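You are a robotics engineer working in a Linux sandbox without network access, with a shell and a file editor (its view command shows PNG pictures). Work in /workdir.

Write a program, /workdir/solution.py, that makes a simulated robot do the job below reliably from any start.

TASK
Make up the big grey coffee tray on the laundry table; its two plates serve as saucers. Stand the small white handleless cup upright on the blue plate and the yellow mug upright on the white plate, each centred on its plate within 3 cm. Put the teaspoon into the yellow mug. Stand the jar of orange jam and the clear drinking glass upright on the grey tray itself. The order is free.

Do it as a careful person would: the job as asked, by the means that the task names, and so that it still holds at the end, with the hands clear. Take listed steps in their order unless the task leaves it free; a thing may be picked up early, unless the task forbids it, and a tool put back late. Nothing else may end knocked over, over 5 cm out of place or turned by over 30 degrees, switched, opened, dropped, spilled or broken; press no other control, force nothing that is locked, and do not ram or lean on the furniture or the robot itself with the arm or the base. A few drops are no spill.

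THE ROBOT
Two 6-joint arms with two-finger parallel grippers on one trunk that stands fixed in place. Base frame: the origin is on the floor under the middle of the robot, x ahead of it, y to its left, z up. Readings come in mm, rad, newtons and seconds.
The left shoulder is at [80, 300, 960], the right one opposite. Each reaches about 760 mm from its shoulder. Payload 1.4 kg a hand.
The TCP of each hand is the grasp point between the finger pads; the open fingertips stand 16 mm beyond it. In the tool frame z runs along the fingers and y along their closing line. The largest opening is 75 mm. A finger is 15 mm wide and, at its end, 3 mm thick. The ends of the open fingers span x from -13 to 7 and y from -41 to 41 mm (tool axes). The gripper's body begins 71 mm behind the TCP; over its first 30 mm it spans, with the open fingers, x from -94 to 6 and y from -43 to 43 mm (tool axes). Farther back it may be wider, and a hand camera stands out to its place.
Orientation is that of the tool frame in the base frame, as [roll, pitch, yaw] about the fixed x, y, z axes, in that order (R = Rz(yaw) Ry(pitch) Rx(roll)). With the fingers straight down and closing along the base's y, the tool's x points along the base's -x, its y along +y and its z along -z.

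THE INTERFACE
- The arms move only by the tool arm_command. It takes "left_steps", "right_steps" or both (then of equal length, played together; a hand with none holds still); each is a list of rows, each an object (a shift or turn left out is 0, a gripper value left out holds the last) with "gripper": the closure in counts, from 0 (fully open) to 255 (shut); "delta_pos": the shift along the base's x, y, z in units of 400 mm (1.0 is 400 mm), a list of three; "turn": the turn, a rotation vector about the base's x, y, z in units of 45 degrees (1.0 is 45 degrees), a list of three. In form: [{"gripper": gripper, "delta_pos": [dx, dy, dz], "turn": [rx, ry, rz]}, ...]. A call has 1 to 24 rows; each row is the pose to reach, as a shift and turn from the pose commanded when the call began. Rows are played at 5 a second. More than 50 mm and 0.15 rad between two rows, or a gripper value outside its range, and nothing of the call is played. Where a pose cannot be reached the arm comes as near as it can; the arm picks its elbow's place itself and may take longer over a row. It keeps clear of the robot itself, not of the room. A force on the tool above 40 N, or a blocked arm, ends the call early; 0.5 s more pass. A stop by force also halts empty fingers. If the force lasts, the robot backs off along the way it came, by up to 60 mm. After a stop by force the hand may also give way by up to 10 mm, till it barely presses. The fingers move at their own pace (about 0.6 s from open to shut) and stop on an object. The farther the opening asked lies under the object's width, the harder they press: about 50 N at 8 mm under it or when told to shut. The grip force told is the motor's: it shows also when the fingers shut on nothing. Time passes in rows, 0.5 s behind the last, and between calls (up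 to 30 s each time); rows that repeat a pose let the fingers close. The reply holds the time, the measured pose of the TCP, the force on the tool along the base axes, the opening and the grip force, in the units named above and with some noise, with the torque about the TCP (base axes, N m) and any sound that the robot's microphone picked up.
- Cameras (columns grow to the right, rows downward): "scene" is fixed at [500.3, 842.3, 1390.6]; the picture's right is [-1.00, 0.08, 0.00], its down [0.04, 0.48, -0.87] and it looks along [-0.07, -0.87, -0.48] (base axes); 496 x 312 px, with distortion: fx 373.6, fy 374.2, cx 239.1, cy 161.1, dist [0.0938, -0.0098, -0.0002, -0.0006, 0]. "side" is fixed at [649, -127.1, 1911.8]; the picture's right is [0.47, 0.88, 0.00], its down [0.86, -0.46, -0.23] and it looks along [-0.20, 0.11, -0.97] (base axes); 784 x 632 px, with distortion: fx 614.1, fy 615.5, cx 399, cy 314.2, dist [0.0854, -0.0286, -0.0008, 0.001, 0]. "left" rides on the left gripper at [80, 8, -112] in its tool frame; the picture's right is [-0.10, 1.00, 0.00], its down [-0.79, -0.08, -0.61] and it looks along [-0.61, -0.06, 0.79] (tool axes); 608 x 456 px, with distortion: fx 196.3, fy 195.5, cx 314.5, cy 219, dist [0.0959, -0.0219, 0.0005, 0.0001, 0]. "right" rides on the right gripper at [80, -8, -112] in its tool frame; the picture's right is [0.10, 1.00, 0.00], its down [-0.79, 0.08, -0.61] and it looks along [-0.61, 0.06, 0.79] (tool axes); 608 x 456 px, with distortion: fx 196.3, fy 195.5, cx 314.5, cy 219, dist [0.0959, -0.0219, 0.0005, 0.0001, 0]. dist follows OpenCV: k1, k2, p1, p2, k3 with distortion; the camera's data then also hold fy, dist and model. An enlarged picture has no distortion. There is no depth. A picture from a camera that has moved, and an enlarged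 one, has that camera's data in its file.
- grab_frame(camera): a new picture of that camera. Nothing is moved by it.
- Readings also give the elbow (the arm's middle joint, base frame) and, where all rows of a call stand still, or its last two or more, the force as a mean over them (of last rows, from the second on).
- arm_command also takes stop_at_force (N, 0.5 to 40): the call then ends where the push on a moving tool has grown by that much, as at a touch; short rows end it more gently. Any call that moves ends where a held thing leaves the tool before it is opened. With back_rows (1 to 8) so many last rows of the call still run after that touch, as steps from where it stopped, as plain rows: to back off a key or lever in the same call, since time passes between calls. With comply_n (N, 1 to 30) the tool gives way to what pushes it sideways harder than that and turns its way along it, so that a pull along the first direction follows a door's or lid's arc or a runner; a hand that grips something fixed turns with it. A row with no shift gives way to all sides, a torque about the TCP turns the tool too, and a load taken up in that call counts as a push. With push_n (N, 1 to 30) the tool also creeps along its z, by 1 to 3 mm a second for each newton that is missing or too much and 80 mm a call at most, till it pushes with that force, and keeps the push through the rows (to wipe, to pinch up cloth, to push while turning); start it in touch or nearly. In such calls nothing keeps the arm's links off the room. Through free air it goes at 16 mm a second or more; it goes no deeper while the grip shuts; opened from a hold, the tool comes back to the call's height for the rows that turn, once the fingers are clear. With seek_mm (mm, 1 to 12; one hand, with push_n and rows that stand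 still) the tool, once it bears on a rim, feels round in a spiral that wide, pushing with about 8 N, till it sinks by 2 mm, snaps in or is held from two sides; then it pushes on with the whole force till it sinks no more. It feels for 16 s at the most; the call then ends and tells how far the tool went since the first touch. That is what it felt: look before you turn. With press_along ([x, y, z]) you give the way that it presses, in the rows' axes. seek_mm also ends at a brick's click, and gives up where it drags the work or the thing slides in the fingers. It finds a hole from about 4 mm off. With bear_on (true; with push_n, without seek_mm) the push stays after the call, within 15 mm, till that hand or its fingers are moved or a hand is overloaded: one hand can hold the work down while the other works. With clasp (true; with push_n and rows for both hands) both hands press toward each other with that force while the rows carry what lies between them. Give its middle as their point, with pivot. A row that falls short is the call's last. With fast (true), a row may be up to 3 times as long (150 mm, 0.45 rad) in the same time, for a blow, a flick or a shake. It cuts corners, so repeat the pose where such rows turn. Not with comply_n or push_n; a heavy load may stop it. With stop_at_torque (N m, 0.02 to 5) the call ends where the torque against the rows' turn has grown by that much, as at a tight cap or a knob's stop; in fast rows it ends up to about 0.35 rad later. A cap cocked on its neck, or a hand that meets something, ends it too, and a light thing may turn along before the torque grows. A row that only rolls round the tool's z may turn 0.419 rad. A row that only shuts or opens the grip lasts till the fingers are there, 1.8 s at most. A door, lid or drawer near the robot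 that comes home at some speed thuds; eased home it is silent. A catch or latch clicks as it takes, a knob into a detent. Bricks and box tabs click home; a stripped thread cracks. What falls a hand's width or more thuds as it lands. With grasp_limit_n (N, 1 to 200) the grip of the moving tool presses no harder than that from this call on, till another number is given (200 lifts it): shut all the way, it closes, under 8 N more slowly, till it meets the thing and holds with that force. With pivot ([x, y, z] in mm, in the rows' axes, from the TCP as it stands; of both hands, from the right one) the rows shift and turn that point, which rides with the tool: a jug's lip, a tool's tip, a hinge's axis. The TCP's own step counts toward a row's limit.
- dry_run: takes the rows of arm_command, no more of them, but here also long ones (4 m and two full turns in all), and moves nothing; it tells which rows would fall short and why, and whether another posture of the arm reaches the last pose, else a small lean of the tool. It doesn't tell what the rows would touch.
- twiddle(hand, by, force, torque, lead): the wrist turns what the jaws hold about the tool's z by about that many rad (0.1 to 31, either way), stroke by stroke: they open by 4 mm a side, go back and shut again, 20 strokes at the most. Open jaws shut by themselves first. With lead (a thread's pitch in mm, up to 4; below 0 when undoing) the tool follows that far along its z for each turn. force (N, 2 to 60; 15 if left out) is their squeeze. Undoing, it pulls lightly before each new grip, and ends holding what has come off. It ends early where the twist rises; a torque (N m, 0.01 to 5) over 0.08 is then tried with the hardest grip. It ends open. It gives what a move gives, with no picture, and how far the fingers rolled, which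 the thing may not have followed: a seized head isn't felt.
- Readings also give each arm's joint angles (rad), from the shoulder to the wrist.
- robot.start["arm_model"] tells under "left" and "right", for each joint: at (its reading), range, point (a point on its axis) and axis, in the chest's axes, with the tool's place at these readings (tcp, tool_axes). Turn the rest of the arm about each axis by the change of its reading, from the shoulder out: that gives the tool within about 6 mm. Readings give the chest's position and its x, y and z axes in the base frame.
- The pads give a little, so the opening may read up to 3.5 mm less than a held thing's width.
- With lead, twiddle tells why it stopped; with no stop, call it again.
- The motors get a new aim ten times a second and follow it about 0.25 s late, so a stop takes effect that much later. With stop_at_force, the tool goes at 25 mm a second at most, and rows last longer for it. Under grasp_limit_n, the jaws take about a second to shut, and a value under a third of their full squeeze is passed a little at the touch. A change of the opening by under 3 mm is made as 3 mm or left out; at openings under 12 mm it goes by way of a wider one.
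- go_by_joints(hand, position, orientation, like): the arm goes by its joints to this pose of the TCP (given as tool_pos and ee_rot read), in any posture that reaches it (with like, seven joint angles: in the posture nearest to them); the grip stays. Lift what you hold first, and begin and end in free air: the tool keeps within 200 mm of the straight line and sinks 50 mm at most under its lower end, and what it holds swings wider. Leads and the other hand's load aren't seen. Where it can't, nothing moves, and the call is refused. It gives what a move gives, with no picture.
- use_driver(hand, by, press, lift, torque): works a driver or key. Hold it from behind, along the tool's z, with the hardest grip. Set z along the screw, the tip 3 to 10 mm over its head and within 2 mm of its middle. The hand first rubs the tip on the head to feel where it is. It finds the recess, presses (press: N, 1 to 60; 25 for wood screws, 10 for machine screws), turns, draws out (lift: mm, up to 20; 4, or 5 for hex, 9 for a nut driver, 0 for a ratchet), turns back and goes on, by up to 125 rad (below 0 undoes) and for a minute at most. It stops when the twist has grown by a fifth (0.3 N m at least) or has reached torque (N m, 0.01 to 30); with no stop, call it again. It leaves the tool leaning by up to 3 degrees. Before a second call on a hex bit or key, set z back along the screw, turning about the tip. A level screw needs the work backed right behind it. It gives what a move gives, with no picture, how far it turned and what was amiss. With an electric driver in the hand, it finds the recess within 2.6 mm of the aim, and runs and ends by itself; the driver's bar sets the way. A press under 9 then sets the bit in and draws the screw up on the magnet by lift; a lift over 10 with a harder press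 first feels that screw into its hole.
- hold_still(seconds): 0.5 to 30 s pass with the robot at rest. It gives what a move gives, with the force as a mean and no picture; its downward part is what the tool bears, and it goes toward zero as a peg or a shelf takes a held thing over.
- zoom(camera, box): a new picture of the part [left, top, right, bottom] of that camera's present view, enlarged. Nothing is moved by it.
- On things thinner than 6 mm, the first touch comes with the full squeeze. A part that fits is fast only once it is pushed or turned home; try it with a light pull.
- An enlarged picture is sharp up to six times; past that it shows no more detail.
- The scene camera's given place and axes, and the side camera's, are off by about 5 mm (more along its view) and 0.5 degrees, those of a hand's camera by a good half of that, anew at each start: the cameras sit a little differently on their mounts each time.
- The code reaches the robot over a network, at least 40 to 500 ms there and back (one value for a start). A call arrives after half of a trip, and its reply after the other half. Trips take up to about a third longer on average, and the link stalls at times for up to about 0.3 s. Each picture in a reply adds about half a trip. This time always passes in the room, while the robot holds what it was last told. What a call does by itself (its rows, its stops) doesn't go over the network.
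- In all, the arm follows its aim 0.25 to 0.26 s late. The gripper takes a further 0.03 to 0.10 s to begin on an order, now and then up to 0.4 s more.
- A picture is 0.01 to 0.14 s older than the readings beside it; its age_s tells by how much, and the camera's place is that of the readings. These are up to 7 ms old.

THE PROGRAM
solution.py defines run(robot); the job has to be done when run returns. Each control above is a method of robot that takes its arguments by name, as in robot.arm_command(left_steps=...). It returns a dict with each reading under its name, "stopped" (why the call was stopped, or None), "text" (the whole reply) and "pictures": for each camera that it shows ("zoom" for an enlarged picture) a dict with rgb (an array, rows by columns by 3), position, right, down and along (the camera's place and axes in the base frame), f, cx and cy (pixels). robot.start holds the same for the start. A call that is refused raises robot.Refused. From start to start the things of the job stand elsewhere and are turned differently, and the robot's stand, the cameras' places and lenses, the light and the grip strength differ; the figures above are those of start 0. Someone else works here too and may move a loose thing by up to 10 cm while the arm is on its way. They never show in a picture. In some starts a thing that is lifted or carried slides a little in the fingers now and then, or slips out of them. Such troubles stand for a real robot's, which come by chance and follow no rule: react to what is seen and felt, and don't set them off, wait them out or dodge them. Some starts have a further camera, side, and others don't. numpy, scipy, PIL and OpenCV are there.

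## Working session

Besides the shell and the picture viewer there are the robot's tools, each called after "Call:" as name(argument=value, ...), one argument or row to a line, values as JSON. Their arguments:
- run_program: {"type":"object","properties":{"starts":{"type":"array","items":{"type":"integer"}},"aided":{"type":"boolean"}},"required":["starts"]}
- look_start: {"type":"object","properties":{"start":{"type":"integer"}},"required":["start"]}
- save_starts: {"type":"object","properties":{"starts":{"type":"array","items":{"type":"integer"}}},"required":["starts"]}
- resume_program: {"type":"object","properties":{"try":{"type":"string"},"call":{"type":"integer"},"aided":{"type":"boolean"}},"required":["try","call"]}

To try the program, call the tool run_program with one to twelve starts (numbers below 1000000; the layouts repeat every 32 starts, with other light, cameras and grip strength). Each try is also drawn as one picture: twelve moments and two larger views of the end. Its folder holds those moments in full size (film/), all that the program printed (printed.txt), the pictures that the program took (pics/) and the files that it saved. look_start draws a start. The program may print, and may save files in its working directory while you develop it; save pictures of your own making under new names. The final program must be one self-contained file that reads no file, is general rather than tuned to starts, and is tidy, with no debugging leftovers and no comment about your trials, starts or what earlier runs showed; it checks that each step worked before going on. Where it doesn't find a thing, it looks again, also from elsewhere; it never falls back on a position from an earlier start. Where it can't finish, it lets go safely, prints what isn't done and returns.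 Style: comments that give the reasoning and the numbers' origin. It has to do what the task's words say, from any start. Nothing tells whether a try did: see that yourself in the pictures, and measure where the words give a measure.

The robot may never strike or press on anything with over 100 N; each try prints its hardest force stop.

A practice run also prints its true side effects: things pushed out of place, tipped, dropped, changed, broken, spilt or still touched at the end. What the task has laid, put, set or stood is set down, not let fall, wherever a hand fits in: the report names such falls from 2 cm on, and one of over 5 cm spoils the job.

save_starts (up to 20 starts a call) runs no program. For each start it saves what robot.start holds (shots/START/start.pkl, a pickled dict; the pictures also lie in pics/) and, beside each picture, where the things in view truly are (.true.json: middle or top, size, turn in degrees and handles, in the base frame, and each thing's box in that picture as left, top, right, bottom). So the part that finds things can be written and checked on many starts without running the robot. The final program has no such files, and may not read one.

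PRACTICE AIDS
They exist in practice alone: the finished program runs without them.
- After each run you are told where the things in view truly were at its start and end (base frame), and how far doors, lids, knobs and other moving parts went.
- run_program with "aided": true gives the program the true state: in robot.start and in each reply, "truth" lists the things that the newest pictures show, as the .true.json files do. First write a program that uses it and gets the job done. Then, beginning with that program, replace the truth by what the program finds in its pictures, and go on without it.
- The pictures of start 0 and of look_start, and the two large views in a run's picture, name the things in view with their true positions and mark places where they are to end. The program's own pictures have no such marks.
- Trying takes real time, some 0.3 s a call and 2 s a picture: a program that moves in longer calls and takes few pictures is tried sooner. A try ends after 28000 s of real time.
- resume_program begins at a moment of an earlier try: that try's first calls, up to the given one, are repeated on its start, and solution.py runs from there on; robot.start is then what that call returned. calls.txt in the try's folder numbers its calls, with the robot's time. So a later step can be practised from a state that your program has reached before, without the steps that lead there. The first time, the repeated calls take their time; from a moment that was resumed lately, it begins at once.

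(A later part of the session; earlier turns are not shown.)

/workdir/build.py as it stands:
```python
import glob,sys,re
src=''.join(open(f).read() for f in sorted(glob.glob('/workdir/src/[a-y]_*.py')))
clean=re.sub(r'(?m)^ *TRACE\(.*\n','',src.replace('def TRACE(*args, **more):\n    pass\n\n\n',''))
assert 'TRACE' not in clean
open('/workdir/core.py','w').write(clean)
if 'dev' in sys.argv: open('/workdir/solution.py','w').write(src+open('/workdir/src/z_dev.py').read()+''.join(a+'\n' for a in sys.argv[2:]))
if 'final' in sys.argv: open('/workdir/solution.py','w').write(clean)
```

View /workdir/runs/024_start29/film.png

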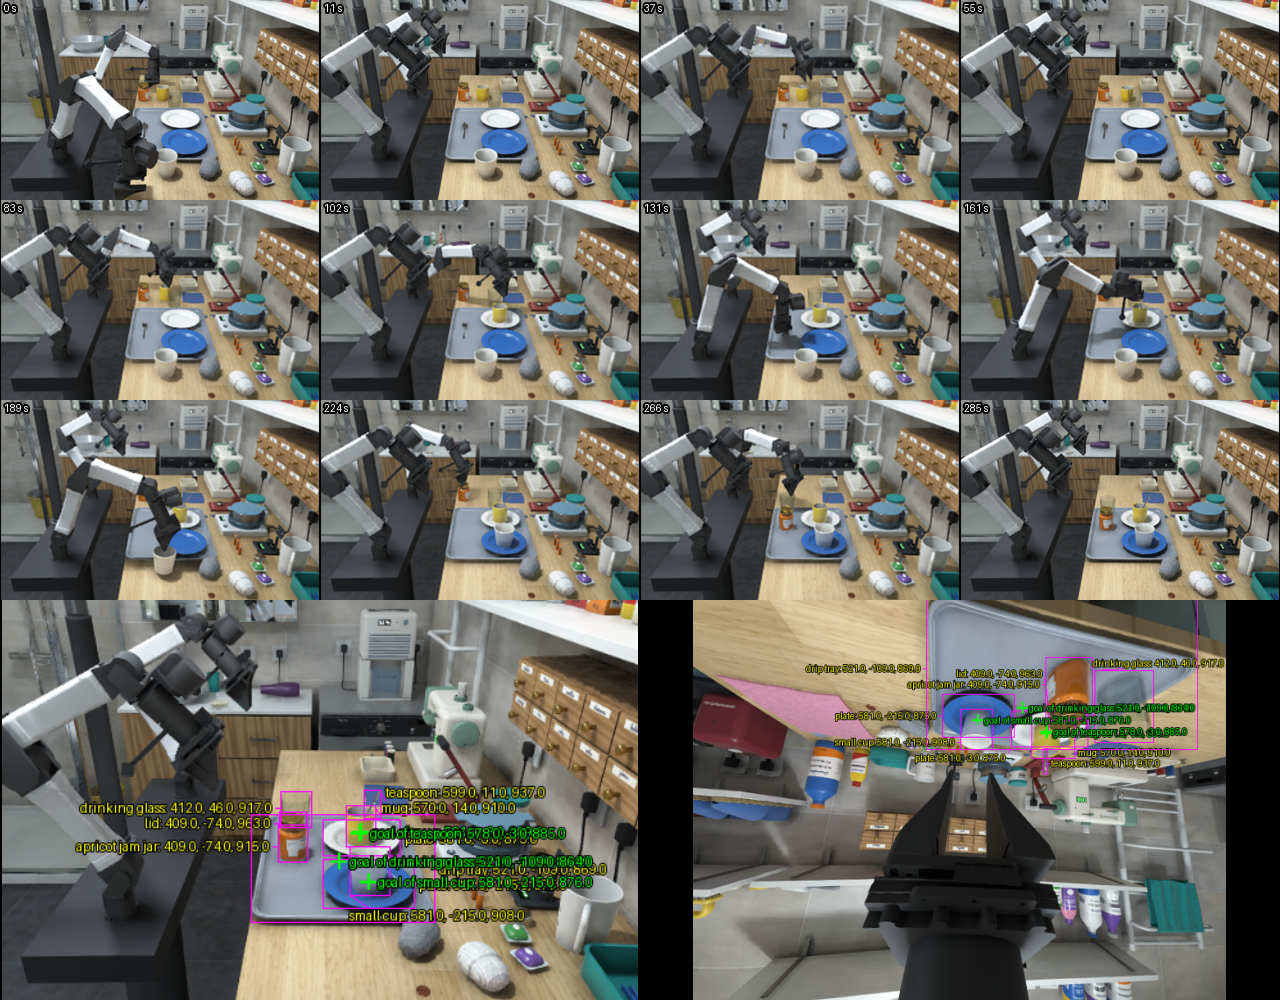

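View /workdir/runs/024_start31/film.png

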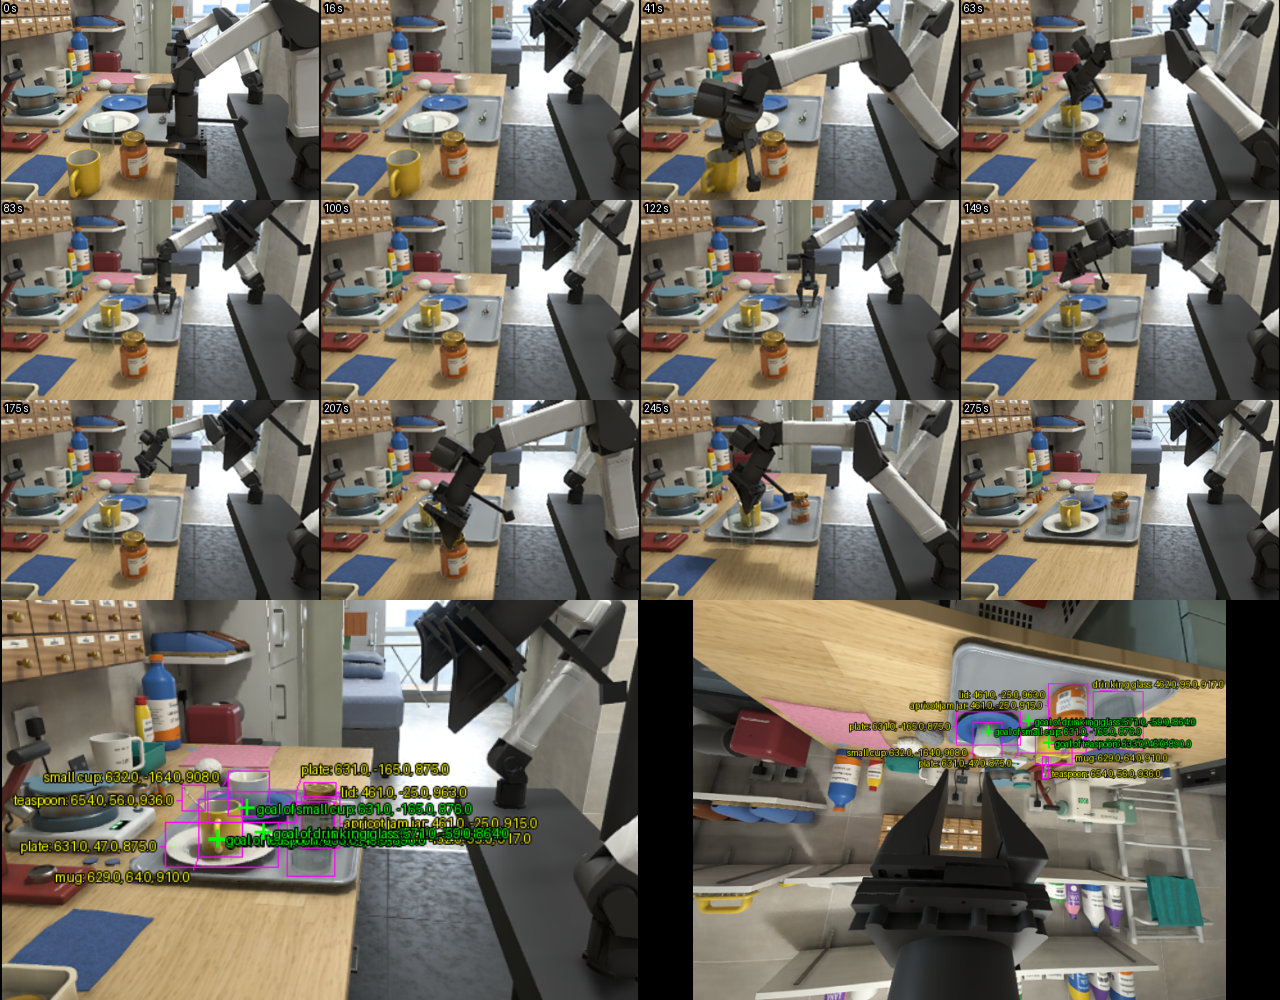

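View /workdir/runs/024_start26/film.png

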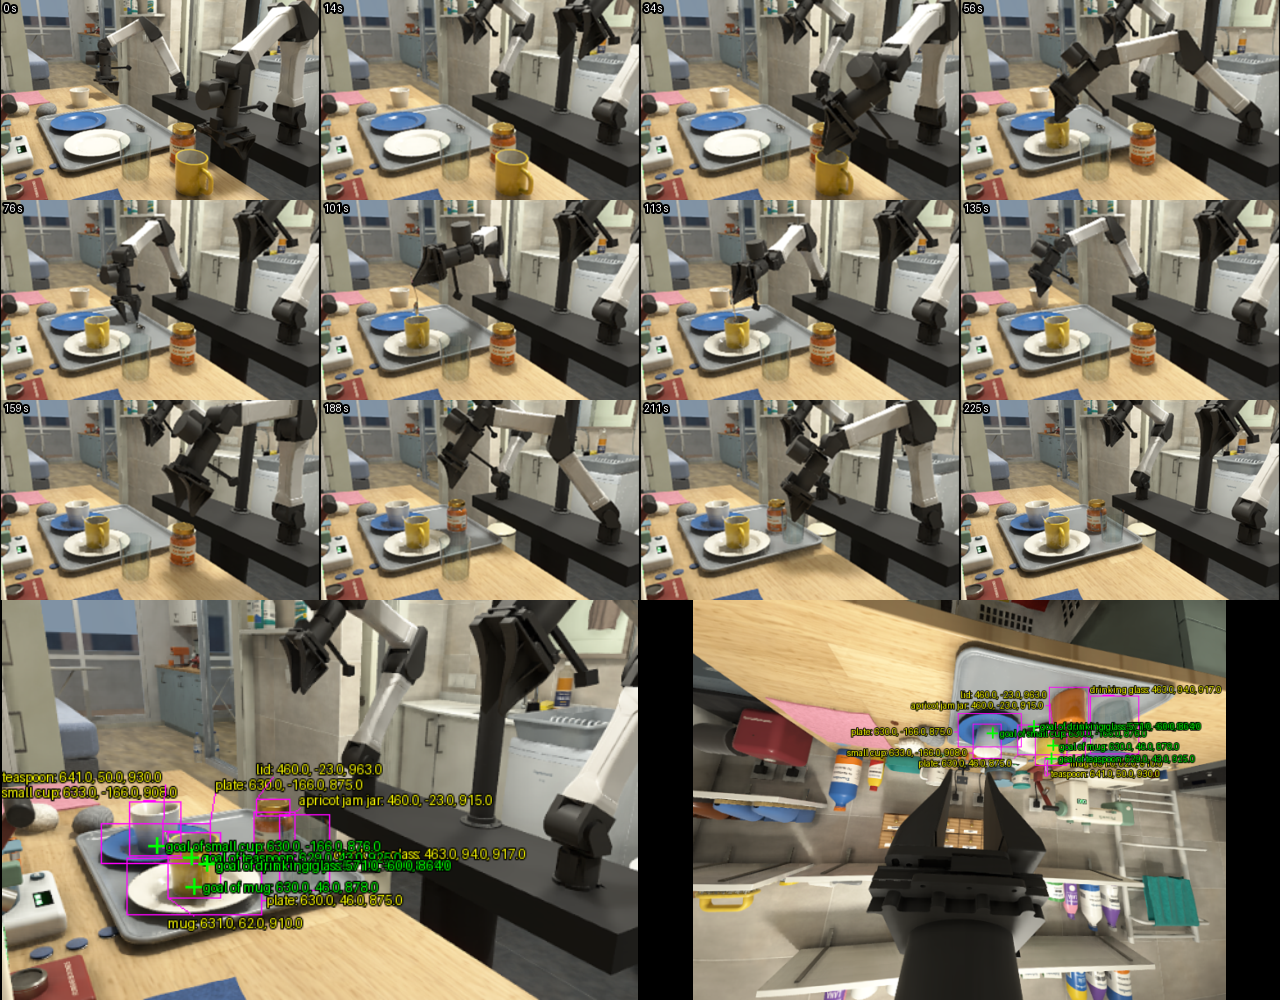

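Call:
run_program(
  starts=[3200,4801,6402,8003,9604,11205,12806,14407],
  aided=false,
)

```text
start 3200: the program ran to its end; ended at 273 s after 227 calls; force stops 0; side effects: none; picture: runs/025_start3200/film.png
truly, at the start (base frame, mm): small cup middle [591.0, -356.0, 899.0], turned 20.0 degrees; plate middle [630.0, -166.0, 875.0], turned 90.0 degrees; mug middle [532.0, 370.0, 901.0], turned 90.0 degrees; plate middle [630.0, 46.0, 875.0], turned 90.0 degrees; teaspoon middle [450.0, -60.0, 871.0], turned 90.0 degrees; apricot jam jar middle [471.0, 233.0, 911.0], turned 151.0 degrees; drip tray top [570.0, -60.0, 864.0], turned 90.0 degrees; drinking glass middle [584.0, 249.0, 913.0], turned -165.0 degrees; lid middle [471.0, 233.0, 959.0], turned 151.0 degrees; drip tray middle [570.0, -60.0, 869.0], turned 90.0 degrees; rolled sports sock pair middle [712.0, -347.0, 883.0]; coin middle [700.0, -470.0, 861.0], turned 90.0 degrees; denim patch middle [733.0, 352.0, 861.0], its own corners [[673.0, 438.0, 862.0], [662.0, 280.0, 862.0], [789.0, 268.0, 863.0], [800.0, 426.0, 861.0]], 100% lying open
truly, at the end (base frame, mm): small cup middle [639.0, -165.0, 908.0], turned 48.0 degrees; plate middle [632.0, -165.0, 875.0], turned 90.0 degrees; mug middle [632.0, 67.0, 910.0], turned 84.0 degrees; plate middle [632.0, 47.0, 875.0], turned 90.0 degrees; teaspoon middle [651.0, 57.0, 939.0], turned -168.0 degrees; apricot jam jar middle [462.0, -24.0, 915.0], turned 123.0 degrees; drip tray top [573.0, -59.0, 864.0], turned 90.0 degrees; drinking glass middle [465.0, 95.0, 917.0], turned 179.0 degrees; lid middle [462.0, -24.0, 963.0], turned 123.0 degrees
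truly, parts that move: bobbin winder slider slides from 0 (shut) to 30 (open) mm: 0 at the start, 0 to 0 on the way, 0 at the end; button press lever turns from -55 (shut) to 0 (open) degrees: -55 at the start, -55 to -55 on the way, -55 at the end; thread drawer slides from 0 (shut) to 368 (open) mm: 0 at the start, 0 to 0 on the way, 0 at the end; ultrasonic start button slides from 0 (shut) to 4 (open) mm: -0 at the start, -0 to -0 on the way, -0 at the end; ultrasonic cleaner lid turns from 0 (shut) to 100 (open) degrees: -0 at the start, -0 to -0 on the way, -0 at the end
The tray is made up.

start 4801: the program ran to its end; ended at 347 s after 273 calls; force stops 0; side effects: none; picture: runs/025_start4801/film.png
truly, at the start (base frame, mm): small cup middle [598.0, -457.0, 899.0], turned 134.0 degrees; plate middle [630.0, -166.0, 875.0], turned 90.0 degrees; mug middle [584.0, 392.0, 901.0], turned 90.0 degrees; plate middle [630.0, 46.0, 875.0], turned 90.0 degrees; teaspoon middle [450.0, -60.0, 871.0], turned 90.0 degrees; apricot jam jar middle [410.0, 280.0, 911.0], turned -167.0 degrees; drip tray top [570.0, -60.0, 864.0], turned 90.0 degrees; drinking glass middle [616.0, 225.0, 913.0], turned 5.0 degrees; lid middle [410.0, 280.0, 959.0], turned -167.0 degrees; coin middle [700.0, -470.0, 861.0], turned 90.0 degrees; brass bangle middle [720.0, 495.0, 870.0], turned 90.0 degrees; thread drawer middle [623.0, 540.0, 668.0], slid to 0.0 (shut 0.0, open 368.0); denim patch middle [733.0, 352.0, 861.0], its own corners [[673.0, 438.0, 862.0], [662.0, 280.0, 862.0], [789.0, 268.0, 863.0], [800.0, 426.0, 861.0]], 100% lying open; notions tray middle [720.0, 520.0, 880.0], turned -90.0 degrees; peg drawer middle [623.0, -600.0, 668.0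], slid to 0.0 (shut 0.0, open 368.0); rolled sports sock pair middle [712.0, -347.0, 883.0]
truly, at the end (base frame, mm): small cup middle [634.0, -165.0, 908.0], turned 141.0 degrees; plate middle [631.0, -165.0, 875.0], turned 90.0 degrees; mug middle [643.0, 63.0, 910.0], turned 66.0 degrees; plate middle [631.0, 46.0, 875.0], turned 90.0 degrees; teaspoon middle [647.0, 55.0, 930.0], turned -156.0 degrees; apricot jam jar middle [461.0, -24.0, 915.0], turned 158.0 degrees; drip tray top [571.0, -59.0, 864.0], turned 90.0 degrees; drinking glass middle [463.0, 95.0, 917.0], turned -8.0 degrees; lid middle [461.0, -24.0, 963.0], turned 158.0 degrees
truly, parts that move: thread drawer slides from 0 (shut) to 368 (open) mm: 0 at the start, 0 to 0 on the way, 0 at the end; peg drawer slides from 0 (shut) to 368 (open) mm: 0 at the start, 0 to 0 on the way, 0 at the end; bobbin winder slider slides from 0 (shut) to 30 (open) mm: 0 at the start, 0 to 0 on the way, 0 at the end; button press lever turns from -55 (shut) to 0 (open) degrees: -55 at the start, -55 to -55 on the way, -55 at the end; ultrasonic start button slides from 0 (shut) to 4 (open) mm: -0 at the start, -0 to -0 on the way, -0 at the end; ultrasonic cleaner lid turns from 0 (shut) to 100 (open) degrees: -0 at the start, -0 to -0 on the way, -0 at the end
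Trouble: held like this, the cup does not get to its place
Trouble: held like this, the cup does not get to its place
Trouble: held like this, the cup does not get to its place
Trouble: held like this, the cup does not get to its place
The tray is made up.

start 6402: the program ran to its end; ended at 260 s after 189 calls; force stops 0; side effects: none; picture: runs/025_start6402/film.png
truly, at the start (base frame, mm): small cup middle [469.0, -483.0, 899.0], turned 88.0 degrees; plate middle [530.0, -219.0, 875.0], turned 90.0 degrees; mug middle [488.0, 376.0, 901.0], turned 90.0 degrees; plate middle [529.0, -7.0, 875.0], turned 90.0 degrees; teaspoon middle [349.0, -114.0, 871.0], turned 90.0 degrees; apricot jam jar middle [347.0, 199.0, 911.0], turned 133.0 degrees; drip tray top [468.0, -119.0, 864.0], turned 91.0 degrees; drinking glass middle [471.0, 238.0, 913.0], turned -51.0 degrees; lid middle [347.0, 199.0, 959.0], turned 133.0 degrees; denim patch middle [633.0, 302.0, 861.0], its own corners [[573.0, 388.0, 862.0], [562.0, 230.0, 862.0], [689.0, 218.0, 863.0], [700.0, 376.0, 861.0]], 100% lying open; coin middle [600.0, -520.0, 861.0], turned 90.0 degrees; brass bangle middle [620.0, 445.0, 870.0], turned 90.0 degrees; rolled sports sock pair middle [612.0, -397.0, 883.0]; notions tray middle [620.0, 470.0, 880.0], turned -90.0 degrees; thread drawer middle [523.0, 490.0, 668.0], slid to 0.0 (shut 0.0, open 368.0); peg drawer middle [523.0, -650.0, 668.0], slid to 0.0 (shut 0.0, open 368.0)
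truly, at the end (base frame, mm): small cup middle [534.0, -218.0, 908.0], turned 122.0 degrees; plate middle [531.0, -219.0, 875.0], turned 90.0 degrees; mug middle [548.0, -5.0, 910.0], turned 9.0 degrees; plate middle [530.0, -7.0, 875.0], turned 90.0 degrees; teaspoon middle [552.0, 3.0, 937.0], turned -155.0 degrees; apricot jam jar middle [357.0, -84.0, 915.0], turned 103.0 degrees; drip tray top [469.0, -118.0, 864.0], turned 91.0 degrees; drinking glass middle [357.0, 35.0, 917.0], turned -81.0 degrees; lid middle [357.0, -84.0, 963.0], turned 103.0 degrees; drip tray middle [469.0, -118.0, 869.0], turned 91.0 degrees
truly, parts that move: thread drawer slides from 0 (shut) to 368 (open) mm: 0 at the start, 0 to 0 on the way, 0 at the end; peg drawer slides from 0 (shut) to 368 (open) mm: 0 at the start, 0 to 0 on the way, 0 at the end; bobbin winder slider slides from 0 (shut) to 30 (open) mm: 0 at the start, 0 to 0 on the way, 0 at the end; ultrasonic start button slides from 0 (shut) to 4 (open) mm: -0 at the start, -0 to -0 on the way, -0 at the end; button press lever turns from -55 (shut) to 0 (open) degrees: -55 at the start, -55 to -55 on the way, -55 at the end; ultrasonic cleaner lid turns from 0 (shut) to 100 (open) degrees: -0 at the start, -0 to -0 on the way, -0 at the end
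The tray is made up.

start 8003: the program ran to its end; ended at 201 s after 201 calls; force stops 0; side effects: none; picture: runs/025_start8003/film.png
truly, at the start (base frame, mm): small cup middle [431.0, -396.0, 899.0], turned -41.0 degrees; plate middle [580.0, -166.0, 875.0], turned 90.0 degrees; mug middle [495.0, 385.0, 901.0], turned 90.0 degrees; plate middle [580.0, 46.0, 875.0], turned 90.0 degrees; teaspoon middle [400.0, -60.0, 871.0], turned 90.0 degrees; apricot jam jar middle [401.0, 257.0, 911.0], turned -3.0 degrees; drip tray top [520.0, -60.0, 864.0], turned 90.0 degrees; drinking glass middle [508.0, 245.0, 913.0], turned 8.0 degrees; lid middle [401.0, 257.0, 959.0], turned -3.0 degrees; coin middle [650.0, -470.0, 861.0], turned 90.0 degrees; denim patch middle [683.0, 352.0, 861.0], its own corners [[623.0, 438.0, 862.0], [612.0, 280.0, 862.0], [739.0, 268.0, 863.0], [750.0, 426.0, 861.0]], 100% lying open; thread drawer middle [573.0, 540.0, 668.0], slid to 0.0 (shut 0.0, open 368.0); rolled sports sock pair middle [662.0, -347.0, 883.0]; peg drawer middle [573.0, -600.0, 668.0], slid to 0.0 (shut 0.0, open 368.0); brass bangle middle [670.0, 495.0, 870.0], turned 90.0 degrees; notions tray middle [670.0, 520.0, 880.0], turned -90.0 degrees
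truly, at the end (base frame, mm): small cup middle [580.0, -165.0, 908.0], turned -3.0 degrees; plate middle [581.0, -166.0, 875.0], turned 90.0 degrees; mug middle [586.0, 67.0, 910.0], turned 82.0 degrees; plate middle [581.0, 46.0, 875.0], turned 90.0 degrees; teaspoon middle [596.0, 53.0, 930.0], turned -169.0 degrees; apricot jam jar middle [410.0, -25.0, 915.0], turned -38.0 degrees; drip tray top [521.0, -59.0, 864.0], turned 90.0 degrees; drinking glass middle [413.0, 95.0, 917.0], turned -13.0 degrees; lid middle [410.0, -25.0, 963.0], turned -38.0 degrees; drip tray middle [521.0, -59.0, 869.0], turned 90.0 degrees
truly, parts that move: thread drawer slides from 0 (shut) to 368 (open) mm: 0 at the start, 0 to 0 on the way, 0 at the end; peg drawer slides from 0 (shut) to 368 (open) mm: 0 at the start, 0 to 0 on the way, 0 at the end; bobbin winder slider slides from 0 (shut) to 30 (open) mm: 0 at the start, 0 to 0 on the way, 0 at the end; button press lever turns from -55 (shut) to 0 (open) degrees: -55 at the start, -55 to -55 on the way, -55 at the end; ultrasonic start button slides from 0 (shut) to 4 (open) mm: -0 at the start, -0 to -0 on the way, -0 at the end; ultrasonic cleaner lid turns from 0 (shut) to 100 (open) degrees: -0 at the start, -0 to -0 on the way, -0 at the end
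The tray is made up.

start 9604: the program ran to its end; ended at 294 s after 235 calls; force stops 0; side effects: none; picture: runs/025_start9604/film.png
truly, at the start (base frame, mm): small cup middle [589.0, -445.0, 899.0], turned -34.0 degrees; plate middle [630.0, -166.0, 875.0], turned 90.0 degrees; mug middle [603.0, 364.0, 901.0], turned 90.0 degrees; plate middle [630.0, 46.0, 875.0], turned 90.0 degrees; teaspoon middle [450.0, -60.0, 871.0], turned 90.0 degrees; apricot jam jar middle [415.0, 272.0, 911.0], turned 29.0 degrees; drip tray top [570.0, -60.0, 864.0], turned 90.0 degrees; drinking glass middle [594.0, 242.0, 913.0], turned -104.0 degrees; lid middle [415.0, 272.0, 959.0], turned 29.0 degrees; coin middle [700.0, -470.0, 861.0], turned 90.0 degrees; brass bangle middle [720.0, 495.0, 870.0], turned 90.0 degrees; thread drawer middle [623.0, 540.0, 668.0], slid to 0.0 (shut 0.0, open 368.0); peg drawer middle [623.0, -600.0, 668.0], slid to 0.0 (shut 0.0, open 368.0); notions tray middle [720.0, 520.0, 880.0], turned -90.0 degrees; denim patch middle [733.0, 352.0, 861.0], its own corners [[673.0, 438.0, 862.0], [662.0, 280.0, 862.0], [789.0, 268.0, 863.0], [800.0, 426.0, 861.0]], 100% lying open; rolled sports sock pair middle [712.0, -347.0, 883.0]
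truly, at the end (base frame, mm): small cup middle [633.0, -165.0, 908.0], turned -7.0 degrees; plate middle [631.0, -166.0, 875.0], turned 90.0 degrees; mug middle [628.0, 65.0, 910.0], turned 105.0 degrees; plate middle [632.0, 46.0, 875.0], turned 90.0 degrees; teaspoon middle [609.0, 34.0, 939.0], turned 35.0 degrees; apricot jam jar middle [460.0, -25.0, 915.0], turned -9.0 degrees; drip tray top [572.0, -59.0, 864.0], turned 90.0 degrees; drinking glass middle [464.0, 94.0, 917.0], turned -126.0 degrees; lid middle [460.0, -25.0, 963.0], turned -9.0 degrees
truly, parts that move: thread drawer slides from 0 (shut) to 368 (open) mm: 0 at the start, 0 to 0 on the way, 0 at the end; peg drawer slides from 0 (shut) to 368 (open) mm: 0 at the start, 0 to 0 on the way, 0 at the end; bobbin winder slider slides from 0 (shut) to 30 (open) mm: 0 at the start, 0 to 0 on the way, 0 at the end; button press lever turns from -55 (shut) to 0 (open) degrees: -55 at the start, -55 to -55 on the way, -55 at the end; ultrasonic start button slides from 0 (shut) to 4 (open) mm: -0 at the start, -0 to -0 on the way, -0 at the end; ultrasonic cleaner lid turns from 0 (shut) to 100 (open) degrees: -0 at the start, -0 to -0 on the way, -0 at the end
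The tray is made up.

start 11205: the program ran to its end; ended at 249 s after 199 calls; force stops 0; side effects: none; picture: runs/025_start11205/film.png
truly, at the start (base frame, mm): small cup middle [531.0, -415.0, 899.0], turned 85.0 degrees; plate middle [630.0, -166.0, 875.0], turned 90.0 degrees; mug middle [492.0, 410.0, 901.0], turned 90.0 degrees; plate middle [630.0, 46.0, 875.0], turned 90.0 degrees; teaspoon middle [450.0, -60.0, 871.0], turned 90.0 degrees; apricot jam jar middle [464.0, 232.0, 911.0], turned -63.0 degrees; drip tray top [570.0, -60.0, 864.0], turned 90.0 degrees; drinking glass middle [570.0, 220.0, 913.0], turned 90.0 degrees; lid middle [464.0, 232.0, 959.0], turned -63.0 degrees; coin middle [700.0, -470.0, 861.0], turned 90.0 degrees; peg drawer middle [623.0, -600.0, 668.0], slid to 0.0 (shut 0.0, open 368.0); rolled sports sock pair middle [712.0, -347.0, 883.0]; denim patch middle [733.0, 352.0, 861.0], its own corners [[673.0, 438.0, 862.0], [662.0, 280.0, 862.0], [789.0, 268.0, 863.0], [800.0, 426.0, 861.0]], 100% lying open; drip tray middle [570.0, -60.0, 869.0], turned 90.0 degrees
truly, at the end (base frame, mm): small cup middle [633.0, -164.0, 908.0], turned 139.0 degrees; plate middle [630.0, -166.0, 875.0], turned 90.0 degrees; mug middle [647.0, 57.0, 910.0], turned 49.0 degrees; plate middle [630.0, 46.0, 875.0], turned 90.0 degrees; teaspoon middle [648.0, 47.0, 930.0], turned -171.0 degrees; apricot jam jar middle [461.0, -25.0, 915.0], turned -89.0 degrees; drip tray top [571.0, -60.0, 864.0], turned 90.0 degrees; drinking glass middle [460.0, 94.0, 917.0], turned 56.0 degrees; lid middle [461.0, -25.0, 963.0], turned -89.0 degrees
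truly, parts that move: peg drawer slides from 0 (shut) to 368 (open) mm: 0 at the start, 0 to 0 on the way, 0 at the end; bobbin winder slider slides from 0 (shut) to 30 (open) mm: 0 at the start, 0 to 0 on the way, 0 at the end; thread drawer slides from 0 (shut) to 368 (open) mm: 0 at the start, 0 to 0 on the way, 0 at the end; ultrasonic start button slides from 0 (shut) to 4 (open) mm: -0 at the start, -0 to -0 on the way, -0 at the end; button press lever turns from -55 (shut) to 0 (open) degrees: -55 at the start, -55 to -55 on the way, -55 at the end; ultrasonic cleaner lid turns from 0 (shut) to 100 (open) degrees: -0 at the start, -0 to -0 on the way, -0 at the end
The tray is made up.

start 12806: the program ran to its end; ended at 202 s after 195 calls; force stops 0; side effects: none; picture: runs/025_start12806/film.png
truly, at the start (base frame, mm): small cup middle [424.0, -417.0, 899.0], turned 158.0 degrees; plate middle [580.0, -216.0, 875.0], turned 90.0 degrees; mug middle [554.0, 446.0, 901.0], turned 90.0 degrees; plate middle [580.0, -4.0, 875.0], turned 90.0 degrees; teaspoon middle [400.0, -110.0, 871.0], turned 90.0 degrees; apricot jam jar middle [372.0, 253.0, 911.0], turned 26.0 degrees; drip tray top [520.0, -110.0, 864.0], turned 90.0 degrees; drinking glass middle [500.0, 222.0, 913.0], turned -35.0 degrees; lid middle [372.0, 253.0, 959.0], turned 26.0 degrees; brass bangle middle [670.0, 445.0, 870.0], turned 90.0 degrees; notions tray middle [670.0, 470.0, 880.0], turned -90.0 degrees; thread drawer middle [573.0, 490.0, 668.0], slid to 0.0 (shut 0.0, open 368.0); denim patch middle [683.0, 302.0, 861.0], its own corners [[623.0, 388.0, 862.0], [612.0, 230.0, 862.0], [739.0, 218.0, 863.0], [750.0, 376.0, 861.0]], 100% lying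 open; steel bobbin middle [670.0, 590.0, 869.0], turned -90.0 degrees; steel bobbin middle [670.0, 630.0, 869.0], turned -90.0 degrees; coin middle [650.0, -520.0, 861.0], turned 90.0 degrees
truly, at the end (base frame, mm): small cup middle [583.0, -215.0, 908.0], turned -169.0 degrees; plate middle [580.0, -216.0, 875.0], turned 90.0 degrees; mug middle [596.0, 10.0, 910.0], turned 48.0 degrees; plate middle [580.0, -4.0, 875.0], turned 90.0 degrees; teaspoon middle [609.0, 7.0, 938.0], turned -156.0 degrees; apricot jam jar middle [411.0, -75.0, 915.0], turned -10.0 degrees; drip tray top [520.0, -110.0, 864.0], turned 90.0 degrees; drinking glass middle [410.0, 46.0, 917.0], turned -56.0 degrees; lid middle [411.0, -75.0, 963.0], turned -10.0 degrees; drip tray middle [520.0, -110.0, 869.0], turned 90.0 degrees
truly, parts that move: thread drawer slides from 0 (shut) to 368 (open) mm: 0 at the start, 0 to 0 on the way, 0 at the end; bobbin winder slider slides from 0 (shut) to 30 (open) mm: 0 at the start, 0 to 0 on the way, 0 at the end; ultrasonic start button slides from 0 (shut) to 4 (open) mm: -0 at the start, -0 to -0 on the way, -0 at the end; ultrasonic cleaner lid turns from 0 (shut) to 100 (open) degrees: -0 at the start, -0 to -0 on the way, -0 at the end; button press lever turns from -55 (shut) to 0 (open) degrees: -55 at the start, -55 to -55 on the way, -55 at the end
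The tray is made up.

start 14407: the program ran to its end; ended at 231 s after 226 calls; force stops 0; side effects: none; picture: runs/025_start14407/film.png
truly, at the start (base frame, mm): small cup middle [566.0, -401.0, 899.0], turned 158.0 degrees; plate middle [630.0, -166.0, 875.0], turned 90.0 degrees; mug middle [519.0, 413.0, 901.0], turned 90.0 degrees; plate middle [630.0, 46.0, 875.0], turned 90.0 degrees; teaspoon middle [450.0, -60.0, 871.0], turned 90.0 degrees; apricot jam jar middle [413.0, 253.0, 911.0], turned -111.0 degrees; drip tray top [570.0, -60.0, 864.0], turned 90.0 degrees; drinking glass middle [559.0, 233.0, 913.0], turned 171.0 degrees; lid middle [413.0, 253.0, 959.0], turned -111.0 degrees; brass bangle middle [720.0, 495.0, 870.0], turned 90.0 degrees; coin middle [700.0, -470.0, 861.0], turned 90.0 degrees; thread drawer middle [623.0, 540.0, 668.0], slid to 0.0 (shut 0.0, open 368.0); denim patch middle [733.0, 352.0, 861.0], its own corners [[673.0, 438.0, 862.0], [662.0, 280.0, 862.0], [789.0, 268.0, 863.0], [800.0, 426.0, 861.0]], 100% lying open; notions tray middle [720.0, 520.0, 880.0], turned -90.0 degrees; peg drawer middle [623.0, -600.0, 668.0], slid to 0.0 (shut 0.0, open 368.0); rolled sports sock pair middle [712.0, -347.0, 883.0]
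truly, at the end (base frame, mm): small cup middle [626.0, -162.0, 908.0], turned -163.0 degrees; plate middle [631.0, -165.0, 875.0], turned 90.0 degrees; mug middle [646.0, 59.0, 910.0], turned 47.0 degrees; plate middle [631.0, 47.0, 875.0], turned 90.0 degrees; teaspoon middle [657.0, 60.0, 939.0], turned -154.0 degrees; apricot jam jar middle [461.0, -25.0, 915.0], turned -139.0 degrees; drip tray top [571.0, -59.0, 864.0], turned 90.0 degrees; drinking glass middle [460.0, 95.0, 917.0], turned 153.0 degrees; lid middle [461.0, -25.0, 963.0], turned -139.0 degrees
truly, parts that move: thread drawer slides from 0 (shut) to 368 (open) mm: 0 at the start, 0 to 0 on the way, 0 at the end; peg drawer slides from 0 (shut) to 368 (open) mm: 0 at the start, 0 to 0 on the way, 0 at the end; bobbin winder slider slides from 0 (shut) to 30 (open) mm: 0 at the start, 0 to 0 on the way, 0 at the end; button press lever turns from -55 (shut) to 0 (open) degrees: -55 at the start, -55 to -55 on the way, -55 at the end; ultrasonic start button slides from 0 (shut) to 4 (open) mm: -0 at the start, -0 to -0 on the way, -0 at the end; ultrasonic cleaner lid turns from 0 (shut) to 100 (open) degrees: -0 at the start, -0 to -0 on the way, -0 at the end
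The tray is made up.
```

View /workdir/runs/025_start4801/film.png

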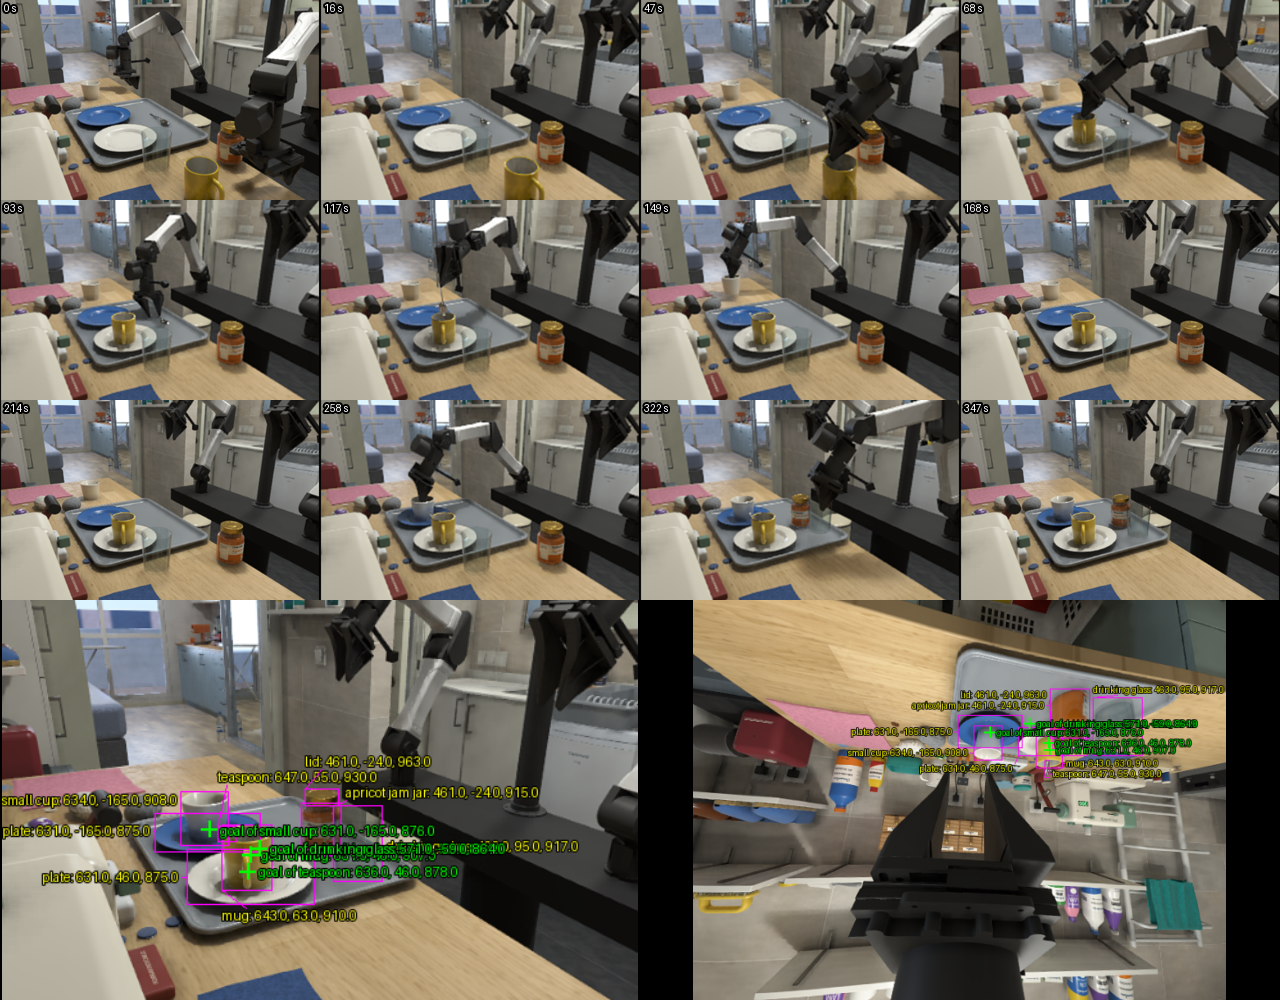

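```bash
cd /workdir && cp solution.py bak/final_025.py && python3 build.py dev && cat src/a_geometry.py | sed -n '80,200p'
```

```text
def blend(a, b, share):
    """The pose that share of the way from a to b, on a straight line."""
    pose = frame((0, 0, 0), share * turn_between(a, b)) @ a
    pose[:3, 3] = place_of(a) + share * (place_of(b) - place_of(a))
    return pose


def raised(poses, height, up=UP):
    return shift(*np.multiply.outer(up, height)) @ poses


def heading_of(vector):
    return np.arctan2(vector[..., Y], vector[..., X])


def levelled(pose, height):
    """The same place and heading, but upright at that height."""
    return shift(pose[..., X, 3], pose[..., Y, 3], height) @ spin(Z, heading_of(pose[..., :3, X]))


def pointing(heading, tilt, roll=0):
    """Fingers tilted from straight down toward the heading, with the hand's camera trailing."""
    return spin(Z, heading) @ spin(Y, np.pi - tilt) @ spin(X, roll)


# ------------------------------------------------------------------------------------------------ the arm
# Link lengths and joint ranges are those of robot.start["arm_model"], less its fixed third joint.
# side is +1 for the left arm and -1 for its mirror image.

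UPPER_ARM, FOREARM, FOREARM_KINK, NECK, SHOULDER_OFFSET = 264.0, 252.2, 0.2402, 74.0, 20.0
WRIST = np.array([-44.0, 0.0, -166.3])
JOINT_LOW = np.array([-2.58, -1.535, 0.035, -1.535, 0.035, -2.059])
JOINT_HIGH = np.array([3.01, 2.059, 3.054, 1.535, 3.106, 2.059])


def arm_root(side):
    return np.array([60.0, 300.0 * side, 960.0])


def forward(joints, side):
    """The frames of shoulder, elbow, neck, wrist and tool at these joint angles."""
    q = np.moveaxis(joints, -1, 0)
    shoulder = shift(*arm_root(side)) @ spin(Z, -side * q[0]) @ shift(SHOULDER_OFFSET) @ spin(Y, q[1])
    elbow = shoulder @ shift(z=UPPER_ARM) @ spin(Y, q[2] - FOREARM_KINK)
    neck = elbow @ shift(z=FOREARM) @ spin(Y, q[3] + FOREARM_KINK)
    wrist = neck @ shift(z=NECK) @ spin(X, side * (np.pi / 2 - q[4])) @ spin(Z, -side * q[5])
    return shoulder, elbow, neck, wrist, wrist @ shift(*-WRIST)


def inverse(tool, side):
    """Elbow-up joint angles for tool poses; a pose out of reach gives a stretched elbow."""
    wrist = place_of(tool @ shift(*WRIST)) - arm_root(side)
    heading = heading_of(wrist)
    local = spin(Z, -heading) @ tool
    pitch = np.arctan2(local[..., X, Z], local[..., Z, Z]) % (2 * np.pi)
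    local = spin(Y, -pitch) @ local
    swing = np.arctan2(-local[..., Y, Z], local[..., Z, Z])
    roll = np.arctan2(-local[..., X, Y], local[..., X, X])
    out = norm(wrist[..., :2], axis=-1) - SHOULDER_OFFSET - NECK * np.sin(pitch)
    up = wrist[..., Z] - NECK * np.cos(pitch)
    bend = np.arccos(np.clip((out**2 + up**2 - UPPER_ARM**2 - FOREARM**2) / (2 * UPPER_ARM * FOREARM), -1, 1))
    lift = np.arctan2(out, up) - np.arctan2(FOREARM * np.sin(bend), UPPER_ARM + FOREARM * np.cos(bend))
    elbow = bend + FOREARM_KINK
    return vectors(-side * heading, lift, elbow, pitch - lift - elbow, np.pi / 2 - side * swing, -side * roll)


def joint_room(joints):
    """How far the nearest joint is from its stop; an elbow bent by under 0.25 rad counts as at a stop."""
    room = np.minimum(joints - JOINT_LOW, JOINT_HIGH - joints).min(-1)
    return np.minimum(room, joints[..., 2] - FOREARM_KINK - 0.25)


def box(xs, ys, zs):
    return vectors(*grid(xs, ys, zs))


def filled(corners, spacing=14):
    """Points on all lines between the corners of a convex part: dense enough to stand for its surface."""
    lines = [np.linspace(a, b, int(norm(b - a) / spacing) + 2) for a, b in itertools.combinations(corners, 2)]
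    points = np.vstack(lines)
    _, first = np.unique(np.round(points / (0.7 * spacing)), axis=0, return_index=True)
    return np.vstack([corners, points[first]])


# The hand in its tool frame, from the gripper's description and measured in the cameras' pictures.
FINGERTIP, PADS = 16, 9
FINGER = filled(np.array([(6, 0, 16), (-6, 0, 16), (6, 3, 16), (-6, 3, 16), (15, 0, -45), (15, 22, -45),
                          (-45, 0, -32), (-45, 20, -32)], float), 8)
FINGER_ROOT = filled(box((-90, 16), (0, 26), (-62, -42)))
PALM = [filled(box((-96, 8), (-45, 45), (-101, -60))), filled(box((-77, -11), (-33, 33), (-240, -101)), 22)]
CAMERA_BRACKET = [filled(box((-15, 80), (-10, 10), (-126, -106))), filled(box((74, 106), (-24, 24), (-130, -96)))]
FULL_OPENING = 75.0


def fingers(opening):
    return [(part + (0, opening / 2, 0)) * (1, side, 1) for part in (FINGER, FINGER_ROOT) for side in (1, -1)]
```

Call:
run_program(
  starts=[4801],
  aided=true,
)

```text
start 4801: the program ran to its end; ended at 303 s after 228 calls; force stops 0; side effects: none; picture: runs/026_start4801/film.png
truly, at the start (base frame, mm): small cup middle [598.0, -457.0, 899.0], turned 134.0 degrees; plate middle [630.0, -166.0, 875.0], turned 90.0 degrees; mug middle [584.0, 392.0, 901.0], turned 90.0 degrees; plate middle [630.0, 46.0, 875.0], turned 90.0 degrees; teaspoon middle [450.0, -60.0, 871.0], turned 90.0 degrees; apricot jam jar middle [410.0, 280.0, 911.0], turned -167.0 degrees; drip tray top [570.0, -60.0, 864.0], turned 90.0 degrees; drinking glass middle [616.0, 225.0, 913.0], turned 5.0 degrees; lid middle [410.0, 280.0, 959.0], turned -167.0 degrees; coin middle [700.0, -470.0, 861.0], turned 90.0 degrees; brass bangle middle [720.0, 495.0, 870.0], turned 90.0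 degrees; thread drawer middle [623.0, 540.0, 668.0], slid to 0.0 (shut 0.0, open 368.0); denim patch middle [733.0, 352.0, 861.0], its own corners [[673.0, 438.0, 862.0], [662.0, 280.0, 862.0], [789.0, 268.0, 863.0], [800.0, 426.0, 861.0]], 100% lying open; notions tray middle [720.0, 520.0, 880.0], turned -90.0 degrees; peg drawer middle [623.0, -600.0, 668.0], slid to 0.0 (shut 0.0, open 368.0); rolled sports sock pair middle [712.0, -347.0, 883.0]
truly, at the end (base frame, mm): small cup middle [631.0, -166.0, 908.0], turned 141.0 degrees; plate middle [631.0, -166.0, 875.0], turned 90.0 degrees; mug middle [640.0, 62.0, 910.0], turned 71.0 degrees; plate middle [631.0, 46.0, 875.0], turned 90.0 degrees; teaspoon middle [657.0, 56.0, 938.0], turned -158.0 degrees; apricot jam jar middle [460.0, -24.0, 915.0], turned 158.0 degrees; drip tray top [571.0, -60.0, 864.0], turned 90.0 degrees; drinking glass middle [463.0, 94.0, 917.0], turned -10.0 degrees; lid middle [460.0, -24.0, 963.0], turned 158.0 degrees
truly, parts that move: thread drawer slides from 0 (shut) to 368 (open) mm: 0 at the start, 0 to 0 on the way, 0 at the end; peg drawer slides from 0 (shut) to 368 (open) mm: 0 at the start, 0 to 0 on the way, 0 at the end; bobbin winder slider slides from 0 (shut) to 30 (open) mm: 0 at the start, 0 to 0 on the way, 0 at the end; button press lever turns from -55 (shut) to 0 (open) degrees: -55 at the start, -55 to -55 on the way, -55 at the end; ultrasonic start button slides from 0 (shut) to 4 (open) mm: -0 at the start, -0 to -0 on the way, -0 at the end; ultrasonic cleaner lid turns from 0 (shut) to 100 (open) degrees: -0 at the start, -0 to -0 on the way, -0 at the end
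Trouble: held like this, the cup does not get to its place
Trouble: held like this, the cup does not get to its place
The tray is made up.
```

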